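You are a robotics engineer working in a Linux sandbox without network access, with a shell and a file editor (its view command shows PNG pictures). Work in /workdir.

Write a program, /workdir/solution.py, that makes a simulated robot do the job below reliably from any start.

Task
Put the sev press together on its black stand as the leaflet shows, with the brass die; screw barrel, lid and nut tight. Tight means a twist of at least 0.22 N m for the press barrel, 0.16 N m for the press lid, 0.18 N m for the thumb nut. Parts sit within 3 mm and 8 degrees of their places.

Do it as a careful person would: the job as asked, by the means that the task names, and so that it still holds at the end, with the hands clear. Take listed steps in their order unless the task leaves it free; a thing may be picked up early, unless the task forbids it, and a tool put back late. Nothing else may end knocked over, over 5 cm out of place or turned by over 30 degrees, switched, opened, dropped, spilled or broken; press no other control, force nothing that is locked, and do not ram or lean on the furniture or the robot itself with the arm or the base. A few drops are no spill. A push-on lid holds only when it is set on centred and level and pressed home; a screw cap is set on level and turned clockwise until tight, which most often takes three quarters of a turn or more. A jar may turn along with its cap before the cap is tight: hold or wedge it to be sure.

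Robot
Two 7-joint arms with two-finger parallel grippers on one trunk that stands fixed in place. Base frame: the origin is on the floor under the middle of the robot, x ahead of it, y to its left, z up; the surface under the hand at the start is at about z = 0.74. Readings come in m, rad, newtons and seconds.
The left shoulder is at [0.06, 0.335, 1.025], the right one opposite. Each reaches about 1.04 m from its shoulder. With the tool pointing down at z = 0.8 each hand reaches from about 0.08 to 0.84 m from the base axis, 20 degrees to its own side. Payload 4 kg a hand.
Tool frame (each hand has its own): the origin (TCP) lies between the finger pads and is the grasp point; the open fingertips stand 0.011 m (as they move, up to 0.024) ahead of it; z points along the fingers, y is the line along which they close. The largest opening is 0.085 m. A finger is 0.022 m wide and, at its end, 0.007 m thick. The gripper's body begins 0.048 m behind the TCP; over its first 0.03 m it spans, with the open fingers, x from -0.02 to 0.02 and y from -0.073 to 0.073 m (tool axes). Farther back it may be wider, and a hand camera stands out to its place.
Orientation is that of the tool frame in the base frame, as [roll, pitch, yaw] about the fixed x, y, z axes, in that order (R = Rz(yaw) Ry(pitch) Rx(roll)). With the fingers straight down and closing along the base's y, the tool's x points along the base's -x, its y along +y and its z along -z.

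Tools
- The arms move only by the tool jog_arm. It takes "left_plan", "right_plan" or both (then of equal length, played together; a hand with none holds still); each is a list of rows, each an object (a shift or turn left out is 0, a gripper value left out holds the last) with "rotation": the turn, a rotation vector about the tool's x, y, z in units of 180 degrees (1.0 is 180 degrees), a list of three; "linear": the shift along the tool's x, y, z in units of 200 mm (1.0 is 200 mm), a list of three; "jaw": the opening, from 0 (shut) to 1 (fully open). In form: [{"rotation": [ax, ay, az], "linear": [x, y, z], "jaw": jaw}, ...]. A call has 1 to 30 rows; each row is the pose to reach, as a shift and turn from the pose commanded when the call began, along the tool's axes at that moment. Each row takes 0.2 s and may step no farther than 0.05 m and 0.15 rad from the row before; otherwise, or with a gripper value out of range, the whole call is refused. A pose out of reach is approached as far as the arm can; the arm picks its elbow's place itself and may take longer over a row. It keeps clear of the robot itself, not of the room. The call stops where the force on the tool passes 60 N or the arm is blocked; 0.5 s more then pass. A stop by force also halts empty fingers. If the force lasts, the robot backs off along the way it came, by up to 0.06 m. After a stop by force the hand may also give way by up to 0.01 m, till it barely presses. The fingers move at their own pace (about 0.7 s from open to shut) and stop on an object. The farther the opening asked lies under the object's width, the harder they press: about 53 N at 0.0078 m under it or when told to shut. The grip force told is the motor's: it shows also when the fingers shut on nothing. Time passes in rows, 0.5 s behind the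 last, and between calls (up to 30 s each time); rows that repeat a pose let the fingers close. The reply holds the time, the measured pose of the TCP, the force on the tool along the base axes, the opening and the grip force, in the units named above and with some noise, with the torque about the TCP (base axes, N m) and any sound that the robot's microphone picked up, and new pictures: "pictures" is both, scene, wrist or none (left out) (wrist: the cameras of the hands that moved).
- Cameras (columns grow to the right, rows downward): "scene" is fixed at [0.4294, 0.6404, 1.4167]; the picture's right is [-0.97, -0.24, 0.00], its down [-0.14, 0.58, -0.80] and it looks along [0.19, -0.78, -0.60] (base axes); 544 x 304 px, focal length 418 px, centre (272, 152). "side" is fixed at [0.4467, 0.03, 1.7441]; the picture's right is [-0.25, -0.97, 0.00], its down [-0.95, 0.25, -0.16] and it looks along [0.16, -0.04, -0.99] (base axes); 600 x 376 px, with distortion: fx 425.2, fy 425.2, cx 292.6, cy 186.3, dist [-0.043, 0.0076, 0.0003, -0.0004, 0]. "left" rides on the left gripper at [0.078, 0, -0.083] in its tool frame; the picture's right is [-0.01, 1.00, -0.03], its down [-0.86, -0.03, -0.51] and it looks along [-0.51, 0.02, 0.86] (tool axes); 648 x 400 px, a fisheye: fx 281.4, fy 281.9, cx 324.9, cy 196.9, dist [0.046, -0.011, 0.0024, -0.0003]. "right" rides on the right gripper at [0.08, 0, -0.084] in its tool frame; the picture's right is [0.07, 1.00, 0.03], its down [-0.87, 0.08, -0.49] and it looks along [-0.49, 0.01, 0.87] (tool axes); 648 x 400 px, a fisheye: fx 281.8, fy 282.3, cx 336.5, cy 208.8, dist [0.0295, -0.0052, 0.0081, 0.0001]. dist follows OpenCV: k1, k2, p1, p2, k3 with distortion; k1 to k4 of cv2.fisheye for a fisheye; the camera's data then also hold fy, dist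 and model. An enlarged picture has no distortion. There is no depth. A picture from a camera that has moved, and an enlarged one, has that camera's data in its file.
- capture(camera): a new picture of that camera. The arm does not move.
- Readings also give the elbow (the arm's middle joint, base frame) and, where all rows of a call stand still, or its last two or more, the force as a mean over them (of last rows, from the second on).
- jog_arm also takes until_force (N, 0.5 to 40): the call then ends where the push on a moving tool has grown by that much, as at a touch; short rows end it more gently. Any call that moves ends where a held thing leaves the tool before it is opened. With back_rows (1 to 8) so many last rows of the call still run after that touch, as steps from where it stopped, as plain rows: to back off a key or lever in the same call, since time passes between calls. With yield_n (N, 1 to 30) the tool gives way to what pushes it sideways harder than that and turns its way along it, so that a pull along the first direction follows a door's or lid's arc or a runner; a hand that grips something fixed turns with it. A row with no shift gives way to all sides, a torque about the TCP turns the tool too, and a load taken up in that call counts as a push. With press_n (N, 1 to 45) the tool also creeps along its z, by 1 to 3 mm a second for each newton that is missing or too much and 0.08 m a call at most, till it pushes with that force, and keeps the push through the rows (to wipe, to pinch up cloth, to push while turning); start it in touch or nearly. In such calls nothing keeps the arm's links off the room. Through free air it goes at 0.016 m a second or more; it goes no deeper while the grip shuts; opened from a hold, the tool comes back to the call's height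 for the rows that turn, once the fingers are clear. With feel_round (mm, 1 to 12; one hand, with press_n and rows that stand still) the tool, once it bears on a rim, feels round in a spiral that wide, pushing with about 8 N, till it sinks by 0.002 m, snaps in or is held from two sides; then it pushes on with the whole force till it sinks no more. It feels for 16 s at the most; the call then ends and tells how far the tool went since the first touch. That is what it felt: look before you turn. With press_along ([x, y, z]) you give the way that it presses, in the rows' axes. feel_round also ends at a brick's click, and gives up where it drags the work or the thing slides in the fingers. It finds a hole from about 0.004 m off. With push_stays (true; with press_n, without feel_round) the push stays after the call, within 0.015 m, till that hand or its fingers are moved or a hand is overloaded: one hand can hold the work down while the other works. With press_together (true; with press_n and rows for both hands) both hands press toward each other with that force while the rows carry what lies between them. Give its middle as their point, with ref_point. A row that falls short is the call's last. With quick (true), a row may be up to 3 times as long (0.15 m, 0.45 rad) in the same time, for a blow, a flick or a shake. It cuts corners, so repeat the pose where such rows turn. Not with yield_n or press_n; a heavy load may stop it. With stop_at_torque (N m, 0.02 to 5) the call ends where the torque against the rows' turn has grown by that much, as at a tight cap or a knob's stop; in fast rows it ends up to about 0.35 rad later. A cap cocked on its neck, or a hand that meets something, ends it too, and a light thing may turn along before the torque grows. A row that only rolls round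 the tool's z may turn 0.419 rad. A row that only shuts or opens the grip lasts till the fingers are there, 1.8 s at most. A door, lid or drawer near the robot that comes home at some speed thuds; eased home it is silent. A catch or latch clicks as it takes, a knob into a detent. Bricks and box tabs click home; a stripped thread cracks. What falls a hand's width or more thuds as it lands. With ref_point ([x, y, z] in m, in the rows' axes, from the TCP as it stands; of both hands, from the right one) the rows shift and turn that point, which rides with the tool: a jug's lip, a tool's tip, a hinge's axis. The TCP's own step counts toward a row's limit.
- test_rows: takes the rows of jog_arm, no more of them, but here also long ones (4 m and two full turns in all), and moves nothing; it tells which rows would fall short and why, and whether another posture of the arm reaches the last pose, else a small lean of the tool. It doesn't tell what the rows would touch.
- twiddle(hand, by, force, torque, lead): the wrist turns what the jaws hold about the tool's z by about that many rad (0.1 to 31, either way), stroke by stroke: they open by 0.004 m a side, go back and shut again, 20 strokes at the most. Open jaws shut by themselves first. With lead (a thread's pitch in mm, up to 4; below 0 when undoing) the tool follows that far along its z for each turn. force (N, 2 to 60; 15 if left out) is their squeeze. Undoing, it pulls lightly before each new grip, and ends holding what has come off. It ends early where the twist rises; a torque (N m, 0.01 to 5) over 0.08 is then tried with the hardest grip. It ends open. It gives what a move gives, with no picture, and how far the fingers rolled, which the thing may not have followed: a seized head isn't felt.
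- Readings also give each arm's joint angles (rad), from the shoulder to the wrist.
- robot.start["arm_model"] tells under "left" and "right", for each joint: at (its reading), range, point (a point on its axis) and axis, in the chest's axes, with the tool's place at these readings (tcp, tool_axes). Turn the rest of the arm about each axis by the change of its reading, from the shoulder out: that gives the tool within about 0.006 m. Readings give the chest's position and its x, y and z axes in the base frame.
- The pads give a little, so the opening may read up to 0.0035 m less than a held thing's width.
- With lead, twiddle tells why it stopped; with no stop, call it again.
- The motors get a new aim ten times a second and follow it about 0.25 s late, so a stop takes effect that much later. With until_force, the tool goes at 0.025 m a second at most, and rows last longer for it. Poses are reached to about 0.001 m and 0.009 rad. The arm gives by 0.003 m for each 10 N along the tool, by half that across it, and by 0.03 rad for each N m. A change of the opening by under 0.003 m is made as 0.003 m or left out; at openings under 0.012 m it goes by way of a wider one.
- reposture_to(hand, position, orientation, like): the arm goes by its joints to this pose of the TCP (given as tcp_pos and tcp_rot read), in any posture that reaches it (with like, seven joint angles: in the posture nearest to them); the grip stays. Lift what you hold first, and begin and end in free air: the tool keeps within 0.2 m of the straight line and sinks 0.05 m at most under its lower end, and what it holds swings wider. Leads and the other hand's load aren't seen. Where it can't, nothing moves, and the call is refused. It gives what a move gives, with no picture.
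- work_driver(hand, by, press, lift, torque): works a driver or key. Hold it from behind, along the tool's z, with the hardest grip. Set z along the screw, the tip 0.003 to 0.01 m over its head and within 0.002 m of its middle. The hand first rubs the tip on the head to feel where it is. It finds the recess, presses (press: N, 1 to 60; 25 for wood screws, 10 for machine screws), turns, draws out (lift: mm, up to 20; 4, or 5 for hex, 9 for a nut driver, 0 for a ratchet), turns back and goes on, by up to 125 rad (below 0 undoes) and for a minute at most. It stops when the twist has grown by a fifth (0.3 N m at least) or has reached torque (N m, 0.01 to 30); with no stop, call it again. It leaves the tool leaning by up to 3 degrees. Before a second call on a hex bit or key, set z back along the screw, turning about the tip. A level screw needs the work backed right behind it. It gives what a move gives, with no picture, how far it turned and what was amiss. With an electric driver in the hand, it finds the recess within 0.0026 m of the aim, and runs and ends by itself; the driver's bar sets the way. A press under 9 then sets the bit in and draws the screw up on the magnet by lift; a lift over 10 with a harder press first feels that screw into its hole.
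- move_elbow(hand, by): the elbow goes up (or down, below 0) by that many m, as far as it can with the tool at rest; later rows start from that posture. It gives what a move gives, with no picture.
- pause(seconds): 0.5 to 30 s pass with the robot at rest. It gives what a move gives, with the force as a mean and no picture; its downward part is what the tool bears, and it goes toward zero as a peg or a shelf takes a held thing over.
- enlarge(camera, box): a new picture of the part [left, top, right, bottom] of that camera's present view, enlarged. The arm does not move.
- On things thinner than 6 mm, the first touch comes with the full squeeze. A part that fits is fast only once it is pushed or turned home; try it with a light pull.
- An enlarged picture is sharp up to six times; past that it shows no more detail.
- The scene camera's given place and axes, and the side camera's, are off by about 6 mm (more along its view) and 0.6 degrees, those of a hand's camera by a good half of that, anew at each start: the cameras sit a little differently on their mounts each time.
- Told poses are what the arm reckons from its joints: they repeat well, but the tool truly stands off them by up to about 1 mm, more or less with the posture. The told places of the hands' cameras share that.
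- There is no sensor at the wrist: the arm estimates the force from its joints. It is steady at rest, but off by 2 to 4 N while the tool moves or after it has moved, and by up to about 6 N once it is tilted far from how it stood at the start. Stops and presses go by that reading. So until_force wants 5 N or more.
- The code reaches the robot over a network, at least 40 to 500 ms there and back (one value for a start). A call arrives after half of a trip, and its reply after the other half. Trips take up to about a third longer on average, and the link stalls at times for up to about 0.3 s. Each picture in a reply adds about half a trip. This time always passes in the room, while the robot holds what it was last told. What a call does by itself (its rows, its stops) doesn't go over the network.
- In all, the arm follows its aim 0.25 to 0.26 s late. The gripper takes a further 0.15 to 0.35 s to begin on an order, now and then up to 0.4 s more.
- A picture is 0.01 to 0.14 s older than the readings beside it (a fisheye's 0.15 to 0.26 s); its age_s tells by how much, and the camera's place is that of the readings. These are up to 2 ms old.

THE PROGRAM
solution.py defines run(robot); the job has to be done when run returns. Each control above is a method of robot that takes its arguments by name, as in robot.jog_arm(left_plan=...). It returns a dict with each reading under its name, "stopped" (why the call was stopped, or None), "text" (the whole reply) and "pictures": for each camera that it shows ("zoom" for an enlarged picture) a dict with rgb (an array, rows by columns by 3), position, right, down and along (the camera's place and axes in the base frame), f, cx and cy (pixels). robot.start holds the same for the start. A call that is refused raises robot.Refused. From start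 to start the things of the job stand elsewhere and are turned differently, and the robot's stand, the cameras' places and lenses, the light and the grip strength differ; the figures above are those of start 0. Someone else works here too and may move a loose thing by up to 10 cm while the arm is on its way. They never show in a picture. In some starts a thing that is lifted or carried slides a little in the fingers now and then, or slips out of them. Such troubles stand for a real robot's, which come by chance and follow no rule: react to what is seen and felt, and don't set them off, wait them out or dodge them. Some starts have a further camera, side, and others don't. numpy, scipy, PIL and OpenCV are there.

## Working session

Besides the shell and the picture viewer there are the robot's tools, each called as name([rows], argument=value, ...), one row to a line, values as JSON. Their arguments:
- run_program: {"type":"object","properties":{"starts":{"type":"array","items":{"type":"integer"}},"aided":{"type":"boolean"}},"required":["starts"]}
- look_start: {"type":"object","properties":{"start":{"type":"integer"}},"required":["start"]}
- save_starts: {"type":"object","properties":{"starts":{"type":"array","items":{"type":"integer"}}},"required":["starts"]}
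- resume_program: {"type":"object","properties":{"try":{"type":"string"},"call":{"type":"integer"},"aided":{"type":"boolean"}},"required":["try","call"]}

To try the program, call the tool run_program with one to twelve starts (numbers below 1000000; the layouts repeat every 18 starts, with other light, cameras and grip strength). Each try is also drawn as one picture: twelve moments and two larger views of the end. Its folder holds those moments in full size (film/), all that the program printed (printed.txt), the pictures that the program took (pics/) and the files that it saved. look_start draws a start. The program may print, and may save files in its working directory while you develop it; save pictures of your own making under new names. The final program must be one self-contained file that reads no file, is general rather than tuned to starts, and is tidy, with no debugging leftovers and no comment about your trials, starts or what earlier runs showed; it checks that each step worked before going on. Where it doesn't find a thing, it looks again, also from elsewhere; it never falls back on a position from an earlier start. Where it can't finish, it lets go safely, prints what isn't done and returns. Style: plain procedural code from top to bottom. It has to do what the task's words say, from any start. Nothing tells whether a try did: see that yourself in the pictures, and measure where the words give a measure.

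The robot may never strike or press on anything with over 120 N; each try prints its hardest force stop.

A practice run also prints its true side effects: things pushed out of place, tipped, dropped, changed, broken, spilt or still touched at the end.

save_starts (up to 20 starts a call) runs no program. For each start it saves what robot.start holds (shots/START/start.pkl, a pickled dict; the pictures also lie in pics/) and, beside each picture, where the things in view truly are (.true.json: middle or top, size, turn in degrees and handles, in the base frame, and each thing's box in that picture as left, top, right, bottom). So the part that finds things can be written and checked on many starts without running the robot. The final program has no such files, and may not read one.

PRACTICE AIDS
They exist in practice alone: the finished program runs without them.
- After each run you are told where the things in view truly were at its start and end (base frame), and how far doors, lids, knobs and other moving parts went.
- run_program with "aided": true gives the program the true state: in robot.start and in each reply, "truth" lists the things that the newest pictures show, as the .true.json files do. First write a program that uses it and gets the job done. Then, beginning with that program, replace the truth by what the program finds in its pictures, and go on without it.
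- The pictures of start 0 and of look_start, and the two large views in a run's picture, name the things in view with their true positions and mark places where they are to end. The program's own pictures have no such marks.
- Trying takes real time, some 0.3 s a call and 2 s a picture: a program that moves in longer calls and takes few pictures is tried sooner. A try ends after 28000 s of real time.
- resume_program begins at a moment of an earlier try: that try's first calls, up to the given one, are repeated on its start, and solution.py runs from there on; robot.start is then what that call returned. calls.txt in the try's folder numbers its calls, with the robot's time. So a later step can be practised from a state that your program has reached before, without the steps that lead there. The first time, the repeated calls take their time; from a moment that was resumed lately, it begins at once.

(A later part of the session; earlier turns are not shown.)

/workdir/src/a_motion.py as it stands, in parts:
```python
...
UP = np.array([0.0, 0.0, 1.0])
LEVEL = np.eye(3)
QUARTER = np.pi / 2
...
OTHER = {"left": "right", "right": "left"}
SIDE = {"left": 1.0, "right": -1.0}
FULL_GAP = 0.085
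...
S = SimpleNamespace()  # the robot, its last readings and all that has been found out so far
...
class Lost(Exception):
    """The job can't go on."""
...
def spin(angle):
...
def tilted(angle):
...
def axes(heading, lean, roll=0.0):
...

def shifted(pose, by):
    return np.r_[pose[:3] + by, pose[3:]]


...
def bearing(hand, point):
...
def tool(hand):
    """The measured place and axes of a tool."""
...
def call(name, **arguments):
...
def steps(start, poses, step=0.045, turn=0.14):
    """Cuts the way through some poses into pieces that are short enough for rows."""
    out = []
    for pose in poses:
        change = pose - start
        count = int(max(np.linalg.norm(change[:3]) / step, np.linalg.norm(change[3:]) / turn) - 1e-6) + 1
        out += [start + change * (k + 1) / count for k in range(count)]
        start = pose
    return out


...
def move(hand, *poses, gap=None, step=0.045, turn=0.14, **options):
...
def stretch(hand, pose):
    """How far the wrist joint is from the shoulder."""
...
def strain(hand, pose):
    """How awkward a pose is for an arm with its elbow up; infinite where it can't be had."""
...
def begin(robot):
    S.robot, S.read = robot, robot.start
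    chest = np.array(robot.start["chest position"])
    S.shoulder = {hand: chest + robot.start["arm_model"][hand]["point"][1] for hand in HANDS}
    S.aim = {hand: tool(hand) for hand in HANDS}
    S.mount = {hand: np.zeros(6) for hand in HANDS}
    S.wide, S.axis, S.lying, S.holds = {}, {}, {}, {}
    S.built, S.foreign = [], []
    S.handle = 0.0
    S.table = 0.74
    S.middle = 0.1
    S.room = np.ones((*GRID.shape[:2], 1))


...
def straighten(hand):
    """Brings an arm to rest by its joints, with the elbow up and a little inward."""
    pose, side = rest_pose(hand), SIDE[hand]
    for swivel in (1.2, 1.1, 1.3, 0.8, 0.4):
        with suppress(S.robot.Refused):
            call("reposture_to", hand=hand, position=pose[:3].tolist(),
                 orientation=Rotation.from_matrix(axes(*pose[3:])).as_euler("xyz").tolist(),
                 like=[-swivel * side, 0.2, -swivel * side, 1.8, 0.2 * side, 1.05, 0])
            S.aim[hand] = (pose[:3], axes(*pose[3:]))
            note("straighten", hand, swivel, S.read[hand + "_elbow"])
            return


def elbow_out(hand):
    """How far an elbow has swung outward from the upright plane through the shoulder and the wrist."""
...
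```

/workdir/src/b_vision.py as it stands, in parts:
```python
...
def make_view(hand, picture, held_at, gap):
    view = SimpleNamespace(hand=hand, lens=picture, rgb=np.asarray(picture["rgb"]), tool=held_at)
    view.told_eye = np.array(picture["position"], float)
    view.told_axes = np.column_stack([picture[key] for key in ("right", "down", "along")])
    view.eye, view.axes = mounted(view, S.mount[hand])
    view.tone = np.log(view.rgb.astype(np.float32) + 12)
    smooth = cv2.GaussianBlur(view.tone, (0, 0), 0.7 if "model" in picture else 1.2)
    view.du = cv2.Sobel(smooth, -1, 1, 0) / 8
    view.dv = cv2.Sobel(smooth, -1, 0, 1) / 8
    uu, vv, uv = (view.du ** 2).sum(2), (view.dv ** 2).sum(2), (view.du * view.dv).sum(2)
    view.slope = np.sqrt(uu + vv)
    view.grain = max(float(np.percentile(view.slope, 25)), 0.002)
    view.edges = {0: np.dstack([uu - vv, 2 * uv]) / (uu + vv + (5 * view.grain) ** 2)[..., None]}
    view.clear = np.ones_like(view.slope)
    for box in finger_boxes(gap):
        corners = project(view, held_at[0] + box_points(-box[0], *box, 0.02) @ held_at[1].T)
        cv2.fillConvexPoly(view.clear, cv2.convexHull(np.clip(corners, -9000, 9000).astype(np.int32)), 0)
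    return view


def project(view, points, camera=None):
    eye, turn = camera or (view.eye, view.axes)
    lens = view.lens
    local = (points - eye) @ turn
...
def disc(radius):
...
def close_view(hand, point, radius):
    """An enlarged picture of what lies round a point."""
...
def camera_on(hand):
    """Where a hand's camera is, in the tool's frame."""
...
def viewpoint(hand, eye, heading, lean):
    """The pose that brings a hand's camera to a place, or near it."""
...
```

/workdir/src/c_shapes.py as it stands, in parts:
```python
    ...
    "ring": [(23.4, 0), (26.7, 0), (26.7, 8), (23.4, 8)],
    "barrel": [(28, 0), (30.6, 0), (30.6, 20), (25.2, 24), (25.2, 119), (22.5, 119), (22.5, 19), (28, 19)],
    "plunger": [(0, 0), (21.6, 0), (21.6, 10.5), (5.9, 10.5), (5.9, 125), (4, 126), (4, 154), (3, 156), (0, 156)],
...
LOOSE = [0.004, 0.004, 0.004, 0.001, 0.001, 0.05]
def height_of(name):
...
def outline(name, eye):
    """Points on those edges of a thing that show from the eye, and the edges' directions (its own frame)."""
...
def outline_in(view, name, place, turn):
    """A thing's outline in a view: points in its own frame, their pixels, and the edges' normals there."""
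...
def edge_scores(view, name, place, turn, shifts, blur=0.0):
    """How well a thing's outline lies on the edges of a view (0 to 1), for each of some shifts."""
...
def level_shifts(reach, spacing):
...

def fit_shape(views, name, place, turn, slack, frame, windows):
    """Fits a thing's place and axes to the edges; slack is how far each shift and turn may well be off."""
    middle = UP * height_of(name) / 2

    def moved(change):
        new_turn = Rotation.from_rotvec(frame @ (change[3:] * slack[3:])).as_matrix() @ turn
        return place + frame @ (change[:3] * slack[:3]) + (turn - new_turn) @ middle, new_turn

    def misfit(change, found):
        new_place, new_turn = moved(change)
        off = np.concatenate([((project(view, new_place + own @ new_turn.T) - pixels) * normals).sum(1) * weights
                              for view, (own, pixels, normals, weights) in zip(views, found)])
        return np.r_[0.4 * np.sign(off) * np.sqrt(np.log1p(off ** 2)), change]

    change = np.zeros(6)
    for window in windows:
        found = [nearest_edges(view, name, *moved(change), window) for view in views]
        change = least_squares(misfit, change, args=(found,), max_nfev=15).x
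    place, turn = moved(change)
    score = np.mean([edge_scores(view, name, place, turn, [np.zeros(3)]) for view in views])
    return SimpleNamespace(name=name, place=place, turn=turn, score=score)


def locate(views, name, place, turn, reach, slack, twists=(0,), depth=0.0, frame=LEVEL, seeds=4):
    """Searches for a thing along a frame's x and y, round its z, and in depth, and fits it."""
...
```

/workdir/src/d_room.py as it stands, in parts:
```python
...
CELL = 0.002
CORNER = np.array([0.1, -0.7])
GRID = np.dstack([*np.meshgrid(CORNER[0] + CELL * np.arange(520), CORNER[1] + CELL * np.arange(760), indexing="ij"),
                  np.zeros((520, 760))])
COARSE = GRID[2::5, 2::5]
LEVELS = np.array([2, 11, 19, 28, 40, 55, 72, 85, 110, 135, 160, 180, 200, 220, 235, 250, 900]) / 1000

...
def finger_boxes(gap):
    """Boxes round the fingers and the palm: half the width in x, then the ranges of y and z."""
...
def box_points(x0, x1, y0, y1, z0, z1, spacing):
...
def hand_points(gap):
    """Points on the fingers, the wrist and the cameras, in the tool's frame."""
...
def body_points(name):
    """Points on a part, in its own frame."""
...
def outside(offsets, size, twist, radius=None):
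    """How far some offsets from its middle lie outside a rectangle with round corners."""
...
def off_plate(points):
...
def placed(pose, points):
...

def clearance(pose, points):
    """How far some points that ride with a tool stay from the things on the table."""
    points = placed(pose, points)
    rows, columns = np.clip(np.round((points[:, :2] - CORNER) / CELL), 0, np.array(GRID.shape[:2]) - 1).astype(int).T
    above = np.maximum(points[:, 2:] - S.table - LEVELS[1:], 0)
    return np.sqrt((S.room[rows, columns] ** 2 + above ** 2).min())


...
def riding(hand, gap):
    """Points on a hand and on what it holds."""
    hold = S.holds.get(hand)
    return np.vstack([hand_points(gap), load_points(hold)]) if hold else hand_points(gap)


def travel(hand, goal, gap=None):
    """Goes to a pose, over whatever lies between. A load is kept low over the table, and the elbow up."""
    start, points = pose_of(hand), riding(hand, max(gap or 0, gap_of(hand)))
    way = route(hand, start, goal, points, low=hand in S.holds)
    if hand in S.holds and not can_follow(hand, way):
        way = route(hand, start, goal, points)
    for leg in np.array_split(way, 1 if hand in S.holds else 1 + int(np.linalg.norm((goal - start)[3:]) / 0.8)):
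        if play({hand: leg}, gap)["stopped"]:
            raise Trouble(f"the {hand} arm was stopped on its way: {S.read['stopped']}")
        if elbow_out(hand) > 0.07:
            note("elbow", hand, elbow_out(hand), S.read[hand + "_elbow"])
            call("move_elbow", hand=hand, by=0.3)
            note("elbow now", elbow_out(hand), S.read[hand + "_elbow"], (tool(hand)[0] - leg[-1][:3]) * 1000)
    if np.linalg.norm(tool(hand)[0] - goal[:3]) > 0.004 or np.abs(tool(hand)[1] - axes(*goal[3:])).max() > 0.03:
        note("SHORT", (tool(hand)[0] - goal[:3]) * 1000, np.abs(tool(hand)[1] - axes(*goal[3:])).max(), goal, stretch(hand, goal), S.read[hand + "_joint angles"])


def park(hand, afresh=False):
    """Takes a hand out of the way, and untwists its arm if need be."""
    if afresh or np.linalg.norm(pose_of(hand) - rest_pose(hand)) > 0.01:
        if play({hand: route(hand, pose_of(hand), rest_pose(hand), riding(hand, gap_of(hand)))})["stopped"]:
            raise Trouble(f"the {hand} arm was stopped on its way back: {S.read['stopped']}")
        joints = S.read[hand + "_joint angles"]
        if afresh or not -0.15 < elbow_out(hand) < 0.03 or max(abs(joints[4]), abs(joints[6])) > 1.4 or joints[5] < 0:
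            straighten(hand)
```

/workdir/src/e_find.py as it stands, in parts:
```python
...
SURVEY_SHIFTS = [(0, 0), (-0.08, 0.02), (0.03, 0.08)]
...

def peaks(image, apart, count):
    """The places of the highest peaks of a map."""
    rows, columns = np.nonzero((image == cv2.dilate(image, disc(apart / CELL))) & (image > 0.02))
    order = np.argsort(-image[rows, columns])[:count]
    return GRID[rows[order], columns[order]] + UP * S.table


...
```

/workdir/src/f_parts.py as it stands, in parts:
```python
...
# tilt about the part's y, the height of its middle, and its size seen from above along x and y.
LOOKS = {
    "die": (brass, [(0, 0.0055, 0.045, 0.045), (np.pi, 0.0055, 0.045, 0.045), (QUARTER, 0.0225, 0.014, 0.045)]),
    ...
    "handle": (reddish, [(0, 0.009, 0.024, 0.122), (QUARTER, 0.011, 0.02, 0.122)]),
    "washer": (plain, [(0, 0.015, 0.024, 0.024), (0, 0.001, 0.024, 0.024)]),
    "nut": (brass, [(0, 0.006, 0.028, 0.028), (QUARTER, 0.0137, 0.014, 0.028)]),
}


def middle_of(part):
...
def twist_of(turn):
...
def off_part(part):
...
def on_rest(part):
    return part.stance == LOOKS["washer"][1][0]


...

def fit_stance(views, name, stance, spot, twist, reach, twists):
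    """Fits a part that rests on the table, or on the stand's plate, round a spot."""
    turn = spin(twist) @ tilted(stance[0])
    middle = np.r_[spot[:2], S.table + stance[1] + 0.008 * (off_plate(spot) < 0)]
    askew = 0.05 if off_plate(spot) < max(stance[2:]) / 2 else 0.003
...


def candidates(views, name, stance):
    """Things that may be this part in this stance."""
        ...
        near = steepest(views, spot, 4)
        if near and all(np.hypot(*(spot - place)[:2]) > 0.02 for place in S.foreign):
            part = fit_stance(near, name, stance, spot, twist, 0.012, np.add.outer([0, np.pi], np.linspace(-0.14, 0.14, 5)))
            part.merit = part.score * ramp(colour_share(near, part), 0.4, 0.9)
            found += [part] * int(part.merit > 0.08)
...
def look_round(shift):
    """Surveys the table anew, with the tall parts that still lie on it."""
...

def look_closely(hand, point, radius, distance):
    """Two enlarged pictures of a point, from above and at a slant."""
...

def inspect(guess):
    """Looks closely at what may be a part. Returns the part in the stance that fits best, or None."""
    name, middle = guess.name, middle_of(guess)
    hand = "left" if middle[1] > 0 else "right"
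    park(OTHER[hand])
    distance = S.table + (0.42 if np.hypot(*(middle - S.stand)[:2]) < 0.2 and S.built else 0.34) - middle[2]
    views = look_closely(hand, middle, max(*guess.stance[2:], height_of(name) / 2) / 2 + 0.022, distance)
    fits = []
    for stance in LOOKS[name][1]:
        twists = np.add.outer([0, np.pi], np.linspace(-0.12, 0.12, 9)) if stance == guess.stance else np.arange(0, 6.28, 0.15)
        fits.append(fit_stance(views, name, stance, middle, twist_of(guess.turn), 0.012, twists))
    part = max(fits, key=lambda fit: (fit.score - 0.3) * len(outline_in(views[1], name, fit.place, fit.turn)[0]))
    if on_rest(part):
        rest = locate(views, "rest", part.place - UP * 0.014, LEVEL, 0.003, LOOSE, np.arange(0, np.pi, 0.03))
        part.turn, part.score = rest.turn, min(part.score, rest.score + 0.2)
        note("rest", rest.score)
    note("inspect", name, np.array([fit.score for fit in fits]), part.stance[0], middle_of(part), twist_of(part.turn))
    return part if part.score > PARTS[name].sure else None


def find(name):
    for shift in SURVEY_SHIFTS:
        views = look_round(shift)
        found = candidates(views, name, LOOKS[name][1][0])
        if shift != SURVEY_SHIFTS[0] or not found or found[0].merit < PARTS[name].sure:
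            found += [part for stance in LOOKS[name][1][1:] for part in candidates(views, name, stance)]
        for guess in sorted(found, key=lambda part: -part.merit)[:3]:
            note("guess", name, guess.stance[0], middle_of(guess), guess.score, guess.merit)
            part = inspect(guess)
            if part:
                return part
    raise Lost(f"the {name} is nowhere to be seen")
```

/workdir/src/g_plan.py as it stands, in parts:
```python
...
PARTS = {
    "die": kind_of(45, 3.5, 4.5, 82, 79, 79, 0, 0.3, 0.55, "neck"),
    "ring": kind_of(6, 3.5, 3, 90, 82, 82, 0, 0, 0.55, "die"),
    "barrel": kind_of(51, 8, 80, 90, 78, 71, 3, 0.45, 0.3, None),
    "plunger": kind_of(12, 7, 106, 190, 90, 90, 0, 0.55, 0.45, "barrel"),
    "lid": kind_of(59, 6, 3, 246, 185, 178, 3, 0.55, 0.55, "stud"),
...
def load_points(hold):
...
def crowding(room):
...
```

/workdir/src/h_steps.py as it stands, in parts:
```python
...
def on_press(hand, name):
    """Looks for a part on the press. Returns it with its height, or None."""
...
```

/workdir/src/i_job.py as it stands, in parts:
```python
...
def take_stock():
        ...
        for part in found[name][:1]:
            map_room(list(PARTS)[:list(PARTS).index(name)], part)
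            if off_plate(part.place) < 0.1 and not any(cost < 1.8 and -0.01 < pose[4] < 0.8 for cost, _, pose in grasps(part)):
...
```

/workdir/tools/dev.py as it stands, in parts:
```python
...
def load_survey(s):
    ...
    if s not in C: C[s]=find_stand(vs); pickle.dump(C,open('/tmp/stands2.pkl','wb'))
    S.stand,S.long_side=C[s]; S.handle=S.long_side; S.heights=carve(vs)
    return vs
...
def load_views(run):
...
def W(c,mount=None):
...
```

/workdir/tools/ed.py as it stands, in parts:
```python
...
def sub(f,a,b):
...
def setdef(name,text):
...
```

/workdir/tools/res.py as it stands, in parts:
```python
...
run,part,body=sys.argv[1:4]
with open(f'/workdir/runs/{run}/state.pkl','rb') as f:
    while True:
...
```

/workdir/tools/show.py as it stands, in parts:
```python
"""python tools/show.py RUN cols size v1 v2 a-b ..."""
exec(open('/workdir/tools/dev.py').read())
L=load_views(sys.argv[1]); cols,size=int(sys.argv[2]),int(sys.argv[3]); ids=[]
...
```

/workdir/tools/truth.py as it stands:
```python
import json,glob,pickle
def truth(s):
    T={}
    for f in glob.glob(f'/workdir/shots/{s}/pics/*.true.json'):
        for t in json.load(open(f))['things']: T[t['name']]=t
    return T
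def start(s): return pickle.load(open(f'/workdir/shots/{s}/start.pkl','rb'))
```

```bash
cd /workdir && cp -r src /tmp/src_031 && cat > /tmp/e.py <<'E'
exec(open('/workdir/tools/ed.py').read())
# ---- motion
sub('a','''        count = int(max(np.linalg.norm(change[:3]) / step, np.linalg.norm(change[3:]) / turn) - 1e-6) + 1
''','''        angle = np.linalg.norm(change[3:]) * (1 + max(abs(start[5]), abs(pose[5])) / 2)
        count = int(max(np.linalg.norm(change[:3]) / step, angle / turn) - 1e-6) + 1
''')
sub('a','''    S.built, S.foreign = [], []
''','''    S.built, S.decoys = [], {name: [] for name in PARTS}
''')
# ---- shapes
sub('c','''[(28, 0), (30.6, 0), (30.6, 20), (25.2, 24), (25.2, 119), (22.5, 119), (22.5, 19), (28, 19)]''','''[(28, 0), (30.4, -0.4), (30.4, 20.8), (25.4, 24.8), (25.4, 118.6), (22.5, 118.2), (22.5, 19), (28, 19)]''')
sub('c','''    score = np.mean([edge_scores(view, name, place, turn, [np.zeros(3)]) for view in views])
    return SimpleNamespace(name=name, place=place, turn=turn, score=score)
''','''    return SimpleNamespace(name=name, place=place, turn=turn, score=score_of(views, name, place, turn))
''')
sub('c','''def fit_shape(''','''def score_of(views, name, place, turn):
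    """How well a thing fits some views. Views from different postures may disagree a little."""
    leeway = level_shifts(0.0015 * (np.linalg.norm(views[0].eye - views[-1].eye) > 0.01), 0.00025)
    shown = np.array([len(outline_in(view, name, place, turn)[0]) for view in views])
    whole = sum(len(outline(name, turn.T @ (view.eye - place))[0]) for view in views)
    scores = [edge_scores(view, name, place, turn, leeway @ view.axes.T).max() for view in views]
    return shown @ scores / max(shown.sum(), whole / 2)


def fit_shape(''')
sub('b','''    for box in finger_boxes(gap):
        corners = project(view, held_at[0] + box_points(-box[0], *box, 0.02) @ held_at[1].T)
        cv2.fillConvexPoly(view.clear, cv2.convexHull(np.clip(corners, -9000, 9000).astype(np.int32)), 0)
    return view
''','''    for box in finger_boxes(gap):
        blank(view, held_at[0] + box_points(-box[0], *box, 0.02) @ held_at[1].T)
    return view


def blank(view, corners):
    """Marks what a convex thing covers in a view as hidden."""
    cv2.fillConvexPoly(view.clear, cv2.convexHull(np.clip(project(view, corners), -9000, 9000).astype(np.int32)), 0)
''')
# ---- room
sub('d','40, 55, 72,','40, 52, 61, 72,')
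setdef('map_room','''
def press_blocks(built):
    """The stand and the parts on it as upright blocks, by name."""
    def block(size, bottom, top, along=0, across=0, twist=S.long_side):
        centre = S.stand + spin(twist) @ [along, across, 0] / 1000
        return SimpleNamespace(centre=centre, shape=(np.divide(size, 1000), twist, 0.001 * (size[0] != size[1])),
                               bottom=bottom / 1000, top=top / 1000)

    ahead = -27 * np.sign(np.sin(S.long_side))
    blocks = {"front": block((138, 54), 0, 8, across=-ahead), "back": block((138, 54), 0, 8, across=ahead),
              "bridge": block((122, 28), 61, 71), "disc": block((74, 74), 61, 71), "neck": block((54, 54), 71, 84),
              "leg": block((10, 28), 0, 71, along=56), "other leg": block((10, 28), 0, 71, along=-56),
              "barrel": block((60, 60), 71, 190), "plunger": block((14, 14), 190, 247), "lid": block((60, 60), 178, 196),
              "buffer": block((26, 26), 196, 210), "handle": block((124, 24), 215, 233, twist=S.handle)}
    return {name: value for name, value in blocks.items() if name in built or name not in PARTS}


def map_room(built, without=None, hollow=False):
    """Maps how far each place is from the things at each level. Only a hollow map has room under the bridge."""
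    heights = S.heights * (off_plate(GRID) > 0.01)
    if without:
        heights *= off_part(without) > (0.028 if on_rest(without) else 0.016)
    rows = np.arange(len(heights))[:, None] * CELL
    behind_bare = rows - np.maximum.accumulate(np.where(heights == 0, rows, -9), axis=0)
    heights = np.minimum(heights, 0.03 + 1.8 * behind_bare) * (behind_bare < 9)   # the leaflets lean back
    heights[:, ndimage.maximum_filter1d((S.heights > 0).all(0), 71)] = LEVELS[-1]   # walls, and room for the elbow
    for part in S.lying.values():
        if not without or part.name != without.name:
            off, top = off_part(part), part.stance[1] + min(part.stance[1], height_of(part.name) / 2 + 0.02)
            if part.name == "plunger" and part.stance[0] == 0:
                off += 0.013
            heights = np.maximum(heights, top * (off < 0))
    free = heights <= LEVELS[:-1, None, None]
    for block in press_blocks(built).values():
        free[(LEVELS[:-1] < block.top) & (LEVELS[1:] > block.bottom * hollow)] &= outside(GRID - block.centre, *block.shape) > 0
    S.room = np.dstack([cv2.distanceTransform(level.astype(np.uint8), cv2.DIST_L2, 5) * CELL for level in free])
''')
setdef('clearance','''
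def room_at(points):
    """How far some points are from the things on the table."""
    rows, columns = np.clip(np.round((points[:, :2] - CORNER) / CELL), 0, np.array(GRID.shape[:2]) - 1).astype(int).T
    heights = np.maximum(points[:, 2:] - S.table, LEVELS[0])
    return np.hypot(S.room[rows, columns], heights - np.clip(heights, LEVELS[:-1], LEVELS[1:])).min()


def clearance(pose, points):
    return room_at(placed(pose, points))
''')
sub('d','''    return np.vstack([hand_points(gap), load_points(hold)]) if hold else hand_points(gap)''','''    return np.vstack([hand_points(gap), hold.points]) if hold else hand_points(gap)''')
sub('d','''    if np.linalg.norm(tool(hand)[0] - goal[:3]) > 0.004 or np.abs(tool(hand)[1] - axes(*goal[3:])).max() > 0.03:
        note("SHORT", (tool(hand)[0] - goal[:3]) * 1000, np.abs(tool(hand)[1] - axes(*goal[3:])).max(), goal, stretch(hand, goal), S.read[hand + "_joint angles"])
''','''    # After a stop, the pose that the robot holds to may differ from the one that was read then.
    if np.linalg.norm(tool(hand)[0] - goal[:3]) > 0.002 or abs(tool(hand)[1] - axes(*goal[3:])).max() > 0.014:
        note("SHORT", (tool(hand)[0] - goal[:3]) * 1000, np.abs(tool(hand)[1] - axes(*goal[3:])).max())
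        S.aim[hand] = tool(hand)
        move(hand, goal, goal)
''')
sub('d','''            note("elbow", hand, elbow_out(hand), S.read[hand + "_elbow"])
            call("move_elbow", hand=hand, by=0.3)
            note("elbow now", elbow_out(hand), S.read[hand + "_elbow"], (tool(hand)[0] - leg[-1][:3]) * 1000)
''','''            with suppress(S.robot.Refused):
                call("move_elbow", hand=hand, by=0.3)
''')
sub('d','''        if afresh or not -0.15 < elbow_out(hand) < 0.03 or max(abs(joints[4]), abs(joints[6])) > 1.4 or joints[5] < 0:
''','''        twisted = abs(joints[0]) > 1.9 or max(abs(joints[4]), abs(joints[6])) > 1.4 or min(joints[1], joints[5]) < 0
        if afresh or twisted or not -0.15 < elbow_out(hand) < 0.03:
''')
# ---- finding
setdef('fit_stance','''
def leaning_stances(name):
    """The ways a part may lie when it is propped on something."""
    long = height_of(name) > 0.1
    last = max(QUARTER, *(stance[0] for stance in LOOKS[name][1]))
    for tilt in np.arange(1, 2.2, 0.1) if long else np.arange(0.1, last, 0.22):
        points = (body_points(name) - UP * height_of(name) / 2) @ tilted(tilt).T
        yield (tilt, 0.002 - points[:, 2].min(), *np.ptp(points[:, :2], axis=0))


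def floor_under(point):
    return np.r_[point[:2], S.table + 0.008 * (off_plate(point) < 0)]


def fit_stance(views, name, stance, spot, twists, seeds=3):
    """Fits a part that rests on a spot or near it."""
    turn = tilted(stance[0])
    askew = 0.06 if off_plate(spot) < max(stance[2:]) / 2 or stance not in LOOKS[name][1] else 0.003
    part = locate(views, name, spot + UP * stance[1] - turn[:, 2] * height_of(name) / 2, turn, 0.013,
                  [0.004, 0.004, 0.0007 + 0.04 * askew, askew, askew, 0.05], twists if stance[2] != stance[3] else [0], seeds=seeds)
    part.stance, part.floor = stance, spot[2]
    return part


def both_ways(twist, count, step):
    """Some twists round a given one and round its opposite."""
    return np.add.outer([twist, twist + np.pi], (np.arange(count) - count // 2) * step).ravel()
''')
sub('f','''        if near and all(np.hypot(*(spot - place)[:2]) > 0.02 for place in S.foreign):
            part = fit_stance(near, name, stance, spot, twist, 0.012, np.add.outer([0, np.pi], np.linspace(-0.14, 0.14, 5)))
''','''        if near and all(apart(spot, decoy) > 0.012 for decoy in S.decoys[name]):
            part = fit_stance(near, name, stance, floor_under(spot), both_ways(twist, 5, 0.07))
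''')
sub('a','''def shifted(''','''def apart(one, other):
    return np.hypot(one[0] - other[0], one[1] - other[1])


def shifted(''')
sub('e','''def peaks(image, apart, count):''','''def peaks(image, spacing, count):''')
sub('e','''disc(apart / CELL)''','''disc(spacing / CELL)''')
setdef('look_closely','''
def hidden_share(point, eye, blocks):
    """How much of what lies round a point is hidden from an eye by some blocks."""
    rays = point + level_shifts(0.015, 0.0075)[:, None] + np.linspace(0.02, 0.8, 50)[:, None] * (eye - point)
    heights, hidden = rays[..., 2] - S.table, np.zeros(len(rays), bool)
    for block in blocks:
        hidden |= ((outside(rays - block.centre, *block.shape) < 0) & (block.bottom < heights) & (heights < block.top)).any(1)
    return hidden.mean()


def look_closely(hand, point, radius, distance, blocks=()):
    """Two enlarged pictures of a point, from above and at a slant, or from lower down where blocks are in the way."""
    views, points = [], hand_points(FULL_GAP)
    steep = [(0, 0, 0.5), (0, 0, 0.3), (0, 0, 0.1)]
    slanted = [(-0.5, 0, 0.7), (-0.4, 0, 0.45), (0, 0.45, 0.5), (0, -0.45, 0.5), (0.2, 0.4, 0.15), (0.2, -0.4, 0.15)]
    low = [viewpoint(hand, point + spin(heading) @ [ahead, 0, height], heading, lean)
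           for ahead, height, lean in ((-0.16, 0.24, 0.7), (-0.22, 0.2, 0.9))
           for heading in bearing(hand, point) + np.array([0, 0.5, -0.5, 1, -1, 1.5, -1.5, 2, -2])]
    for choices in (steep, slanted):
        poses = [viewpoint(hand, point + spin(heading) @ [ahead, aside, 1] * distance, heading, lean)
                 for heading in bearing(hand, point) + SIDE[hand] * np.array([0, 0.7]) for ahead, aside, lean in choices] + low
        costs = []
        for rank, pose in enumerate(poses):
            eye = placed(pose, camera_on(hand))
            costs.append(0.05 * rank + min(strain(hand, pose), 6) + min(crowding(clearance(pose, points) - 0.01), 50)
                         + 8 * hidden_share(point, eye, blocks)
                         + 20 * any(np.linalg.norm(eye - view.eye) < 0.25 * distance for view in views))
        travel(hand, poses[np.argmin(costs)], FULL_GAP)
        views.append(close_view(hand, point, radius))
        for block in blocks:
            offsets = level_shifts(0.07, 0.002)
            patch = block.centre + offsets[outside(offsets, *block.shape) < 0.0015]
            blank(views[-1], np.vstack([patch + UP * max(block.bottom, 0.025), patch + UP * block.top]))
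    return views


def look_at_spot(spot, radius):
    """Two close views of a spot where a part may rest."""
    hand = "left" if spot[1] > 0 else "right"
    park(OTHER[hand])
    blocks = [block for block in press_blocks(S.built).values() if block.top > spot[2] - S.table + 0.01]
    height = 0.42 if apart(spot, S.stand) < 0.2 and S.built else 0.34
    return look_closely(hand, spot + UP * 0.01, radius, S.table + height - spot[2] - 0.01, blocks)
''')
setdef('inspect','''
def inspect(guess):
    """Looks closely at what may be a part. Returns the part in the stance that fits best."""
    name, spot, twist = guess.name, np.r_[middle_of(guess)[:2], guess.floor], twist_of(guess.turn)
    views = look_at_spot(spot, max(*guess.stance[2:], height_of(name)) / 2 + 0.025)

    def worth(fit):
        return (fit.score - 0.3) * sum(len(outline_in(view, name, fit.place, fit.turn)[0]) for view in views)

    fits = [fit_stance(views, name, stance, spot, both_ways(twist, 9, 0.03) if stance == guess.stance else ALL_ROUND)
            for stance in LOOKS[name][1]]
    part = max(fits, key=worth)
    if on_rest(part):
        rest = locate(views, "rest", part.place - UP * 0.014, LEVEL, 0.006, LOOSE, np.arange(0, np.pi, 0.03))
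        part.turn, part.score = rest.turn, min(part.score, rest.score + 0.2)
        note("rest", rest.score)
    note("inspect", name, np.array([fit.score for fit in fits]), part.stance[0], middle_of(part), twist_of(part.turn))
    if part.score < PARTS[name].sure:
        twists = both_ways(twist, 11, 0.05) if max(guess.stance[2:]) > 0.1 else ALL_ROUND
        part = max([part] + [fit_stance(views, name, stance, spot, twists, 2) for stance in leaning_stances(name)], key=worth)
        note("leaning", part.score, np.arccos(part.turn[2, 2]), middle_of(part))
    return part


def on_block(name, block):
    """What looks most like a part that has fallen on a block of the stand or the press."""
    top, offsets = block.centre + UP * block.top, level_shifts(0.08, 0.018)
    views = look_at_spot(top, max(block.shape[0]) / 2 + 0.025)
    fits = [fit_stance(views, name, stance, top + offset, ALL_ROUND, 1)
            for offset in offsets[outside(offsets, *block.shape) < 0.005] for stance in LOOKS[name][1] if stance != ON_REST]
    return max(fits, key=lambda fit: fit.score)


def guesses(name, views, usual):
    """Things that may be a part, the likeliest first. The wider searches are made only once they are needed."""
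    yield from usual[:1]
    others = usual + [part for stance in LOOKS[name][1][1:] for part in candidates(views, name, stance)]
    others.sort(key=lambda part: -part.merit)
    yield from others[:3]
    for key, block in press_blocks(S.built).items():
        if key in ("front", "back", "bridge", "lid", "handle") and height_of(name) < 0.1:
            yield on_block(name, block)
    yield from others[3:8]
''')
setdef('find','''
def find(name):
    for shift in SURVEY_SHIFTS:
        views = look_round(shift)
        usual, tried = candidates(views, name, LOOKS[name][1][0]), []
        for guess in guesses(name, views, usual):
            note("guess", name, guess.stance[0], middle_of(guess), guess.score)
            if any(np.linalg.norm(middle_of(guess) - middle) < 0.012 for middle in tried):
                continue
            tried.append(middle_of(guess))
            part = inspect(guess)
            if part.score > PARTS[name].sure:
                S.decoys[name] += [middle_of(other) for other in usual if apart(other.place, part.place) > 0.12]
                return part
    raise Lost(f"the {name} is nowhere to be seen")
''')
sub('f','''    "washer": (plain, [(0, 0.015, 0.024, 0.024), (0, 0.001, 0.024, 0.024)]),''','''    "washer": (plain, [ON_REST, (0, 0.001, 0.024, 0.024)]),''')
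sub('f','''LOOKS = {''','''ON_REST = (0, 0.015, 0.024, 0.024)
LOOKS = {''')
sub('f','''    "nut": (brass, [(0, 0.006, 0.028, 0.028), (QUARTER, 0.0137, 0.014, 0.028)]),
}
''','''    "nut": (brass, [(0, 0.006, 0.028, 0.028), (QUARTER, 0.0137, 0.014, 0.028)]),
}
ALL_ROUND = np.linspace(0, 2 * np.pi, 29, endpoint=False)
''')
sub('f','''part.stance == LOOKS["washer"][1][0]''','''part.stance == ON_REST''')
E
python /tmp/e.py && cat > /tmp/t15.py <<'E'
exec(open('/workdir/tools/dev.py').read())
# re-score logged inspect and on_press pairs
for run in sys.argv[1:]:
    L=load_views(run)
    with open(f'/workdir/runs/{run}/state.pkl','rb') as f: st=pickle.load(f)[2]
    S.stand,S.table,S.long_side,S.axis=st['stand'],st['table'],st['long_side'],st['axis']; S.handle=S.long_side
    log=open(f'/workdir/runs/{run}/log.txt').read().split('\n'); out=[]; op=[]
    import re
    for l in log:
        m=re.match(r'c\d+ v(\d+) t\d+ inspect (\w+) \[(.*?)\] (\S+) \[(.*?)\] (\S+)',l)
        if m:
            i,name=int(m[1]),m[2]; mid=np.array(m[5].split(),float); vs=[W(L[i-1]),W(L[i])]
            t=L[i]['truth'].get(name); true=t and apart(t['centre'],mid)<.015
            fits=[fit_stance(vs,name,s,floor_under(mid),both_ways(float(m[6]),9,.03) if abs(s[0]-float(m[4]))<.01 else ALL_ROUND) for s in LOOKS[name][1]]
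            out.append('%s%s %s'%('' if true else 'FALSE-',name[:3],'/'.join('%.2f'%f.score for f in fits)))
        m=re.match(r'c\d+ v(\d+) t\d+ on press (\w+) (\S+)',l)
        if m:
            i,name=int(m[1]),m[2]; vs=[W(L[i-1]),W(L[i])]; look_closely=lambda *a:vs; res=[]
            def note(*a): res.append(a)
            names=list(PARTS); k=names.index(name)
            for n in names[k:k+2]: on_press(L[i]['hand'],n)
            op.append('%s %.2f(%.2f)'%(name[:3],res[0][2],res[1][2] if len(res)>1 else 0))
    print(run,'|',', '.join(out[:22])); print('   press:',', '.join(op),flush=True)
E
(python /tmp/t15.py 029_start5 031_start0 031_start12 031_start3 > /tmp/a.txt &  python /tmp/t15.py 029_start17 031_start4 031_start14 031_start2 > /tmp/b.txt; wait); cat /tmp/a.txt /tmp/b.txt
```

```text
029_start5 | die 0.87/0.92/0.12, rin 0.93, rin 0.90, bar 0.54/0.08, plu 0.67/0.13, lid 0.90/0.40/0.14, lid 0.91/0.42/0.16, buf 0.87/0.21, buf 0.91/0.25, FALSE-buf 0.19/0.48, FALSE-buf 0.11/0.41, FALSE-buf 0.22/0.24, FALSE-buf 0.12/0.38, FALSE-buf 0.16/0.32, FALSE-buf 0.12/0.40, FALSE-buf 0.14/0.39, FALSE-buf 0.14/0.08, FALSE-buf 0.09/0.27, FALSE-buf 0.00/0.00, FALSE-buf 0.12/0.37, FALSE-buf 0.22/0.34, FALSE-buf 0.17/0.35
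   press: die 0.73(0.44), rin 0.81(0.44), bar 0.89(0.46), bar 0.84(0.42), plu 0.72(0.32), lid 0.80(0.30), lid 0.81(0.24)
031_start0 | die 0.82/0.97/0.15, rin 0.87, bar 0.72/0.07, plu 0.78/0.13, lid 0.89/0.41/0.14, buf 0.84/0.18, FALSE-han 0.15/0.21, FALSE-han 0.17/0.23, FALSE-han 0.15/0.25, han 0.83/0.49, was 0.96/0.58, nut 0.81/0.23
   press: die 0.73(0.41), rin 0.76(0.39), bar 0.88(0.43), bar 0.82(0.46), plu 0.65(0.31), lid 0.77(0.32), lid 0.75(0.24), buf 0.72(0.22), han 0.77(0.37), was 0.74(0.24), nut 0.66(0.00), nut 0.65(0.00)
031_start12 | die 0.84/0.89/0.11, FALSE-die 0.14/0.22/0.14, die 0.85/0.94/0.11, die 0.53/0.59/0.16, die 0.54/0.60/0.19, FALSE-die 0.16/0.22/0.17, die 0.54/0.57/0.19, die 0.53/0.57/0.21, die 0.55/0.60/0.23, die 0.54/0.59/0.19, die 0.53/0.59/0.17, FALSE-die 0.17/0.22/0.11
   press: 
031_start3 | die 0.87/0.97/0.17, rin 0.97, bar 0.74/0.06, plu 0.76/0.13, FALSE-plu 0.17/0.11, FALSE-plu 0.26/0.08, FALSE-plu 0.16/0.22, FALSE-plu 0.24/0.06, FALSE-plu 0.07/0.14, FALSE-plu 0.13/0.11, FALSE-plu 0.19/0.26, FALSE-plu 0.16/0.27, FALSE-plu 0.19/0.11
   press: die 0.82(0.48), rin 0.91(0.46), bar 0.90(0.50), bar 0.87(0.52), plu 0.28(0.19)
029_start17 | die 0.86/0.98/0.16, rin 0.97, bar 0.68/0.02, plu 0.75/0.10, lid 0.97/0.47/0.19, buf 0.94/0.22, han 0.95/0.53, was 0.97/0.59, nut 0.83/0.30
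   press: die 0.85(0.54), rin 0.86(0.44), bar 0.90(0.47), bar 0.88(0.49), plu 0.58(0.39), lid 0.87(0.35), lid 0.85(0.25), buf 0.77(0.28), han 0.83(0.45), was 0.82(0.34), nut 0.65(0.00), nut 0.70(0.00)
031_start4 | die 0.90/0.98/0.17, rin 0.97, bar 0.78/0.07, plu 0.70/0.08, lid 0.97/0.49/0.19, buf 0.81/0.21, buf 0.83/0.21, han 0.92/0.57, was 0.96/0.56, nut 0.85/0.24
   press: die 0.77(0.50), rin 0.90(0.45), bar 0.90(0.49), bar 0.86(0.51), plu 0.68(0.37), lid 0.81(0.33), lid 0.83(0.27), buf 0.78(0.27), han 0.81(0.39), was 0.78(0.31), nut 0.67(0.00), nut 0.69(0.00)
031_start14 | nut 0.79/0.26, die 0.90/0.98/0.19, rin 0.92, bar 0.62/-0.01, bar 0.70/0.05, bar 0.62/0.08, bar 0.26/0.05, bar 0.28/0.05, FALSE-bar 0.09/0.06, FALSE-bar 0.10/0.22, bar 0.27/0.06
   press: die 0.75(0.44), rin 0.79(0.43), bar 0.36(0.31)
031_start2 | die 0.88/0.98/0.20, rin 0.94, rin 0.95, bar 0.69/0.08, bar 0.80/0.07, bar 0.70/0.06, bar 0.80/0.07, bar 0.70/0.05, bar 0.70/0.05, bar 0.73/0.07, bar 0.73/0.07
   press: die 0.85(0.53), rin 0.80(0.37)
```

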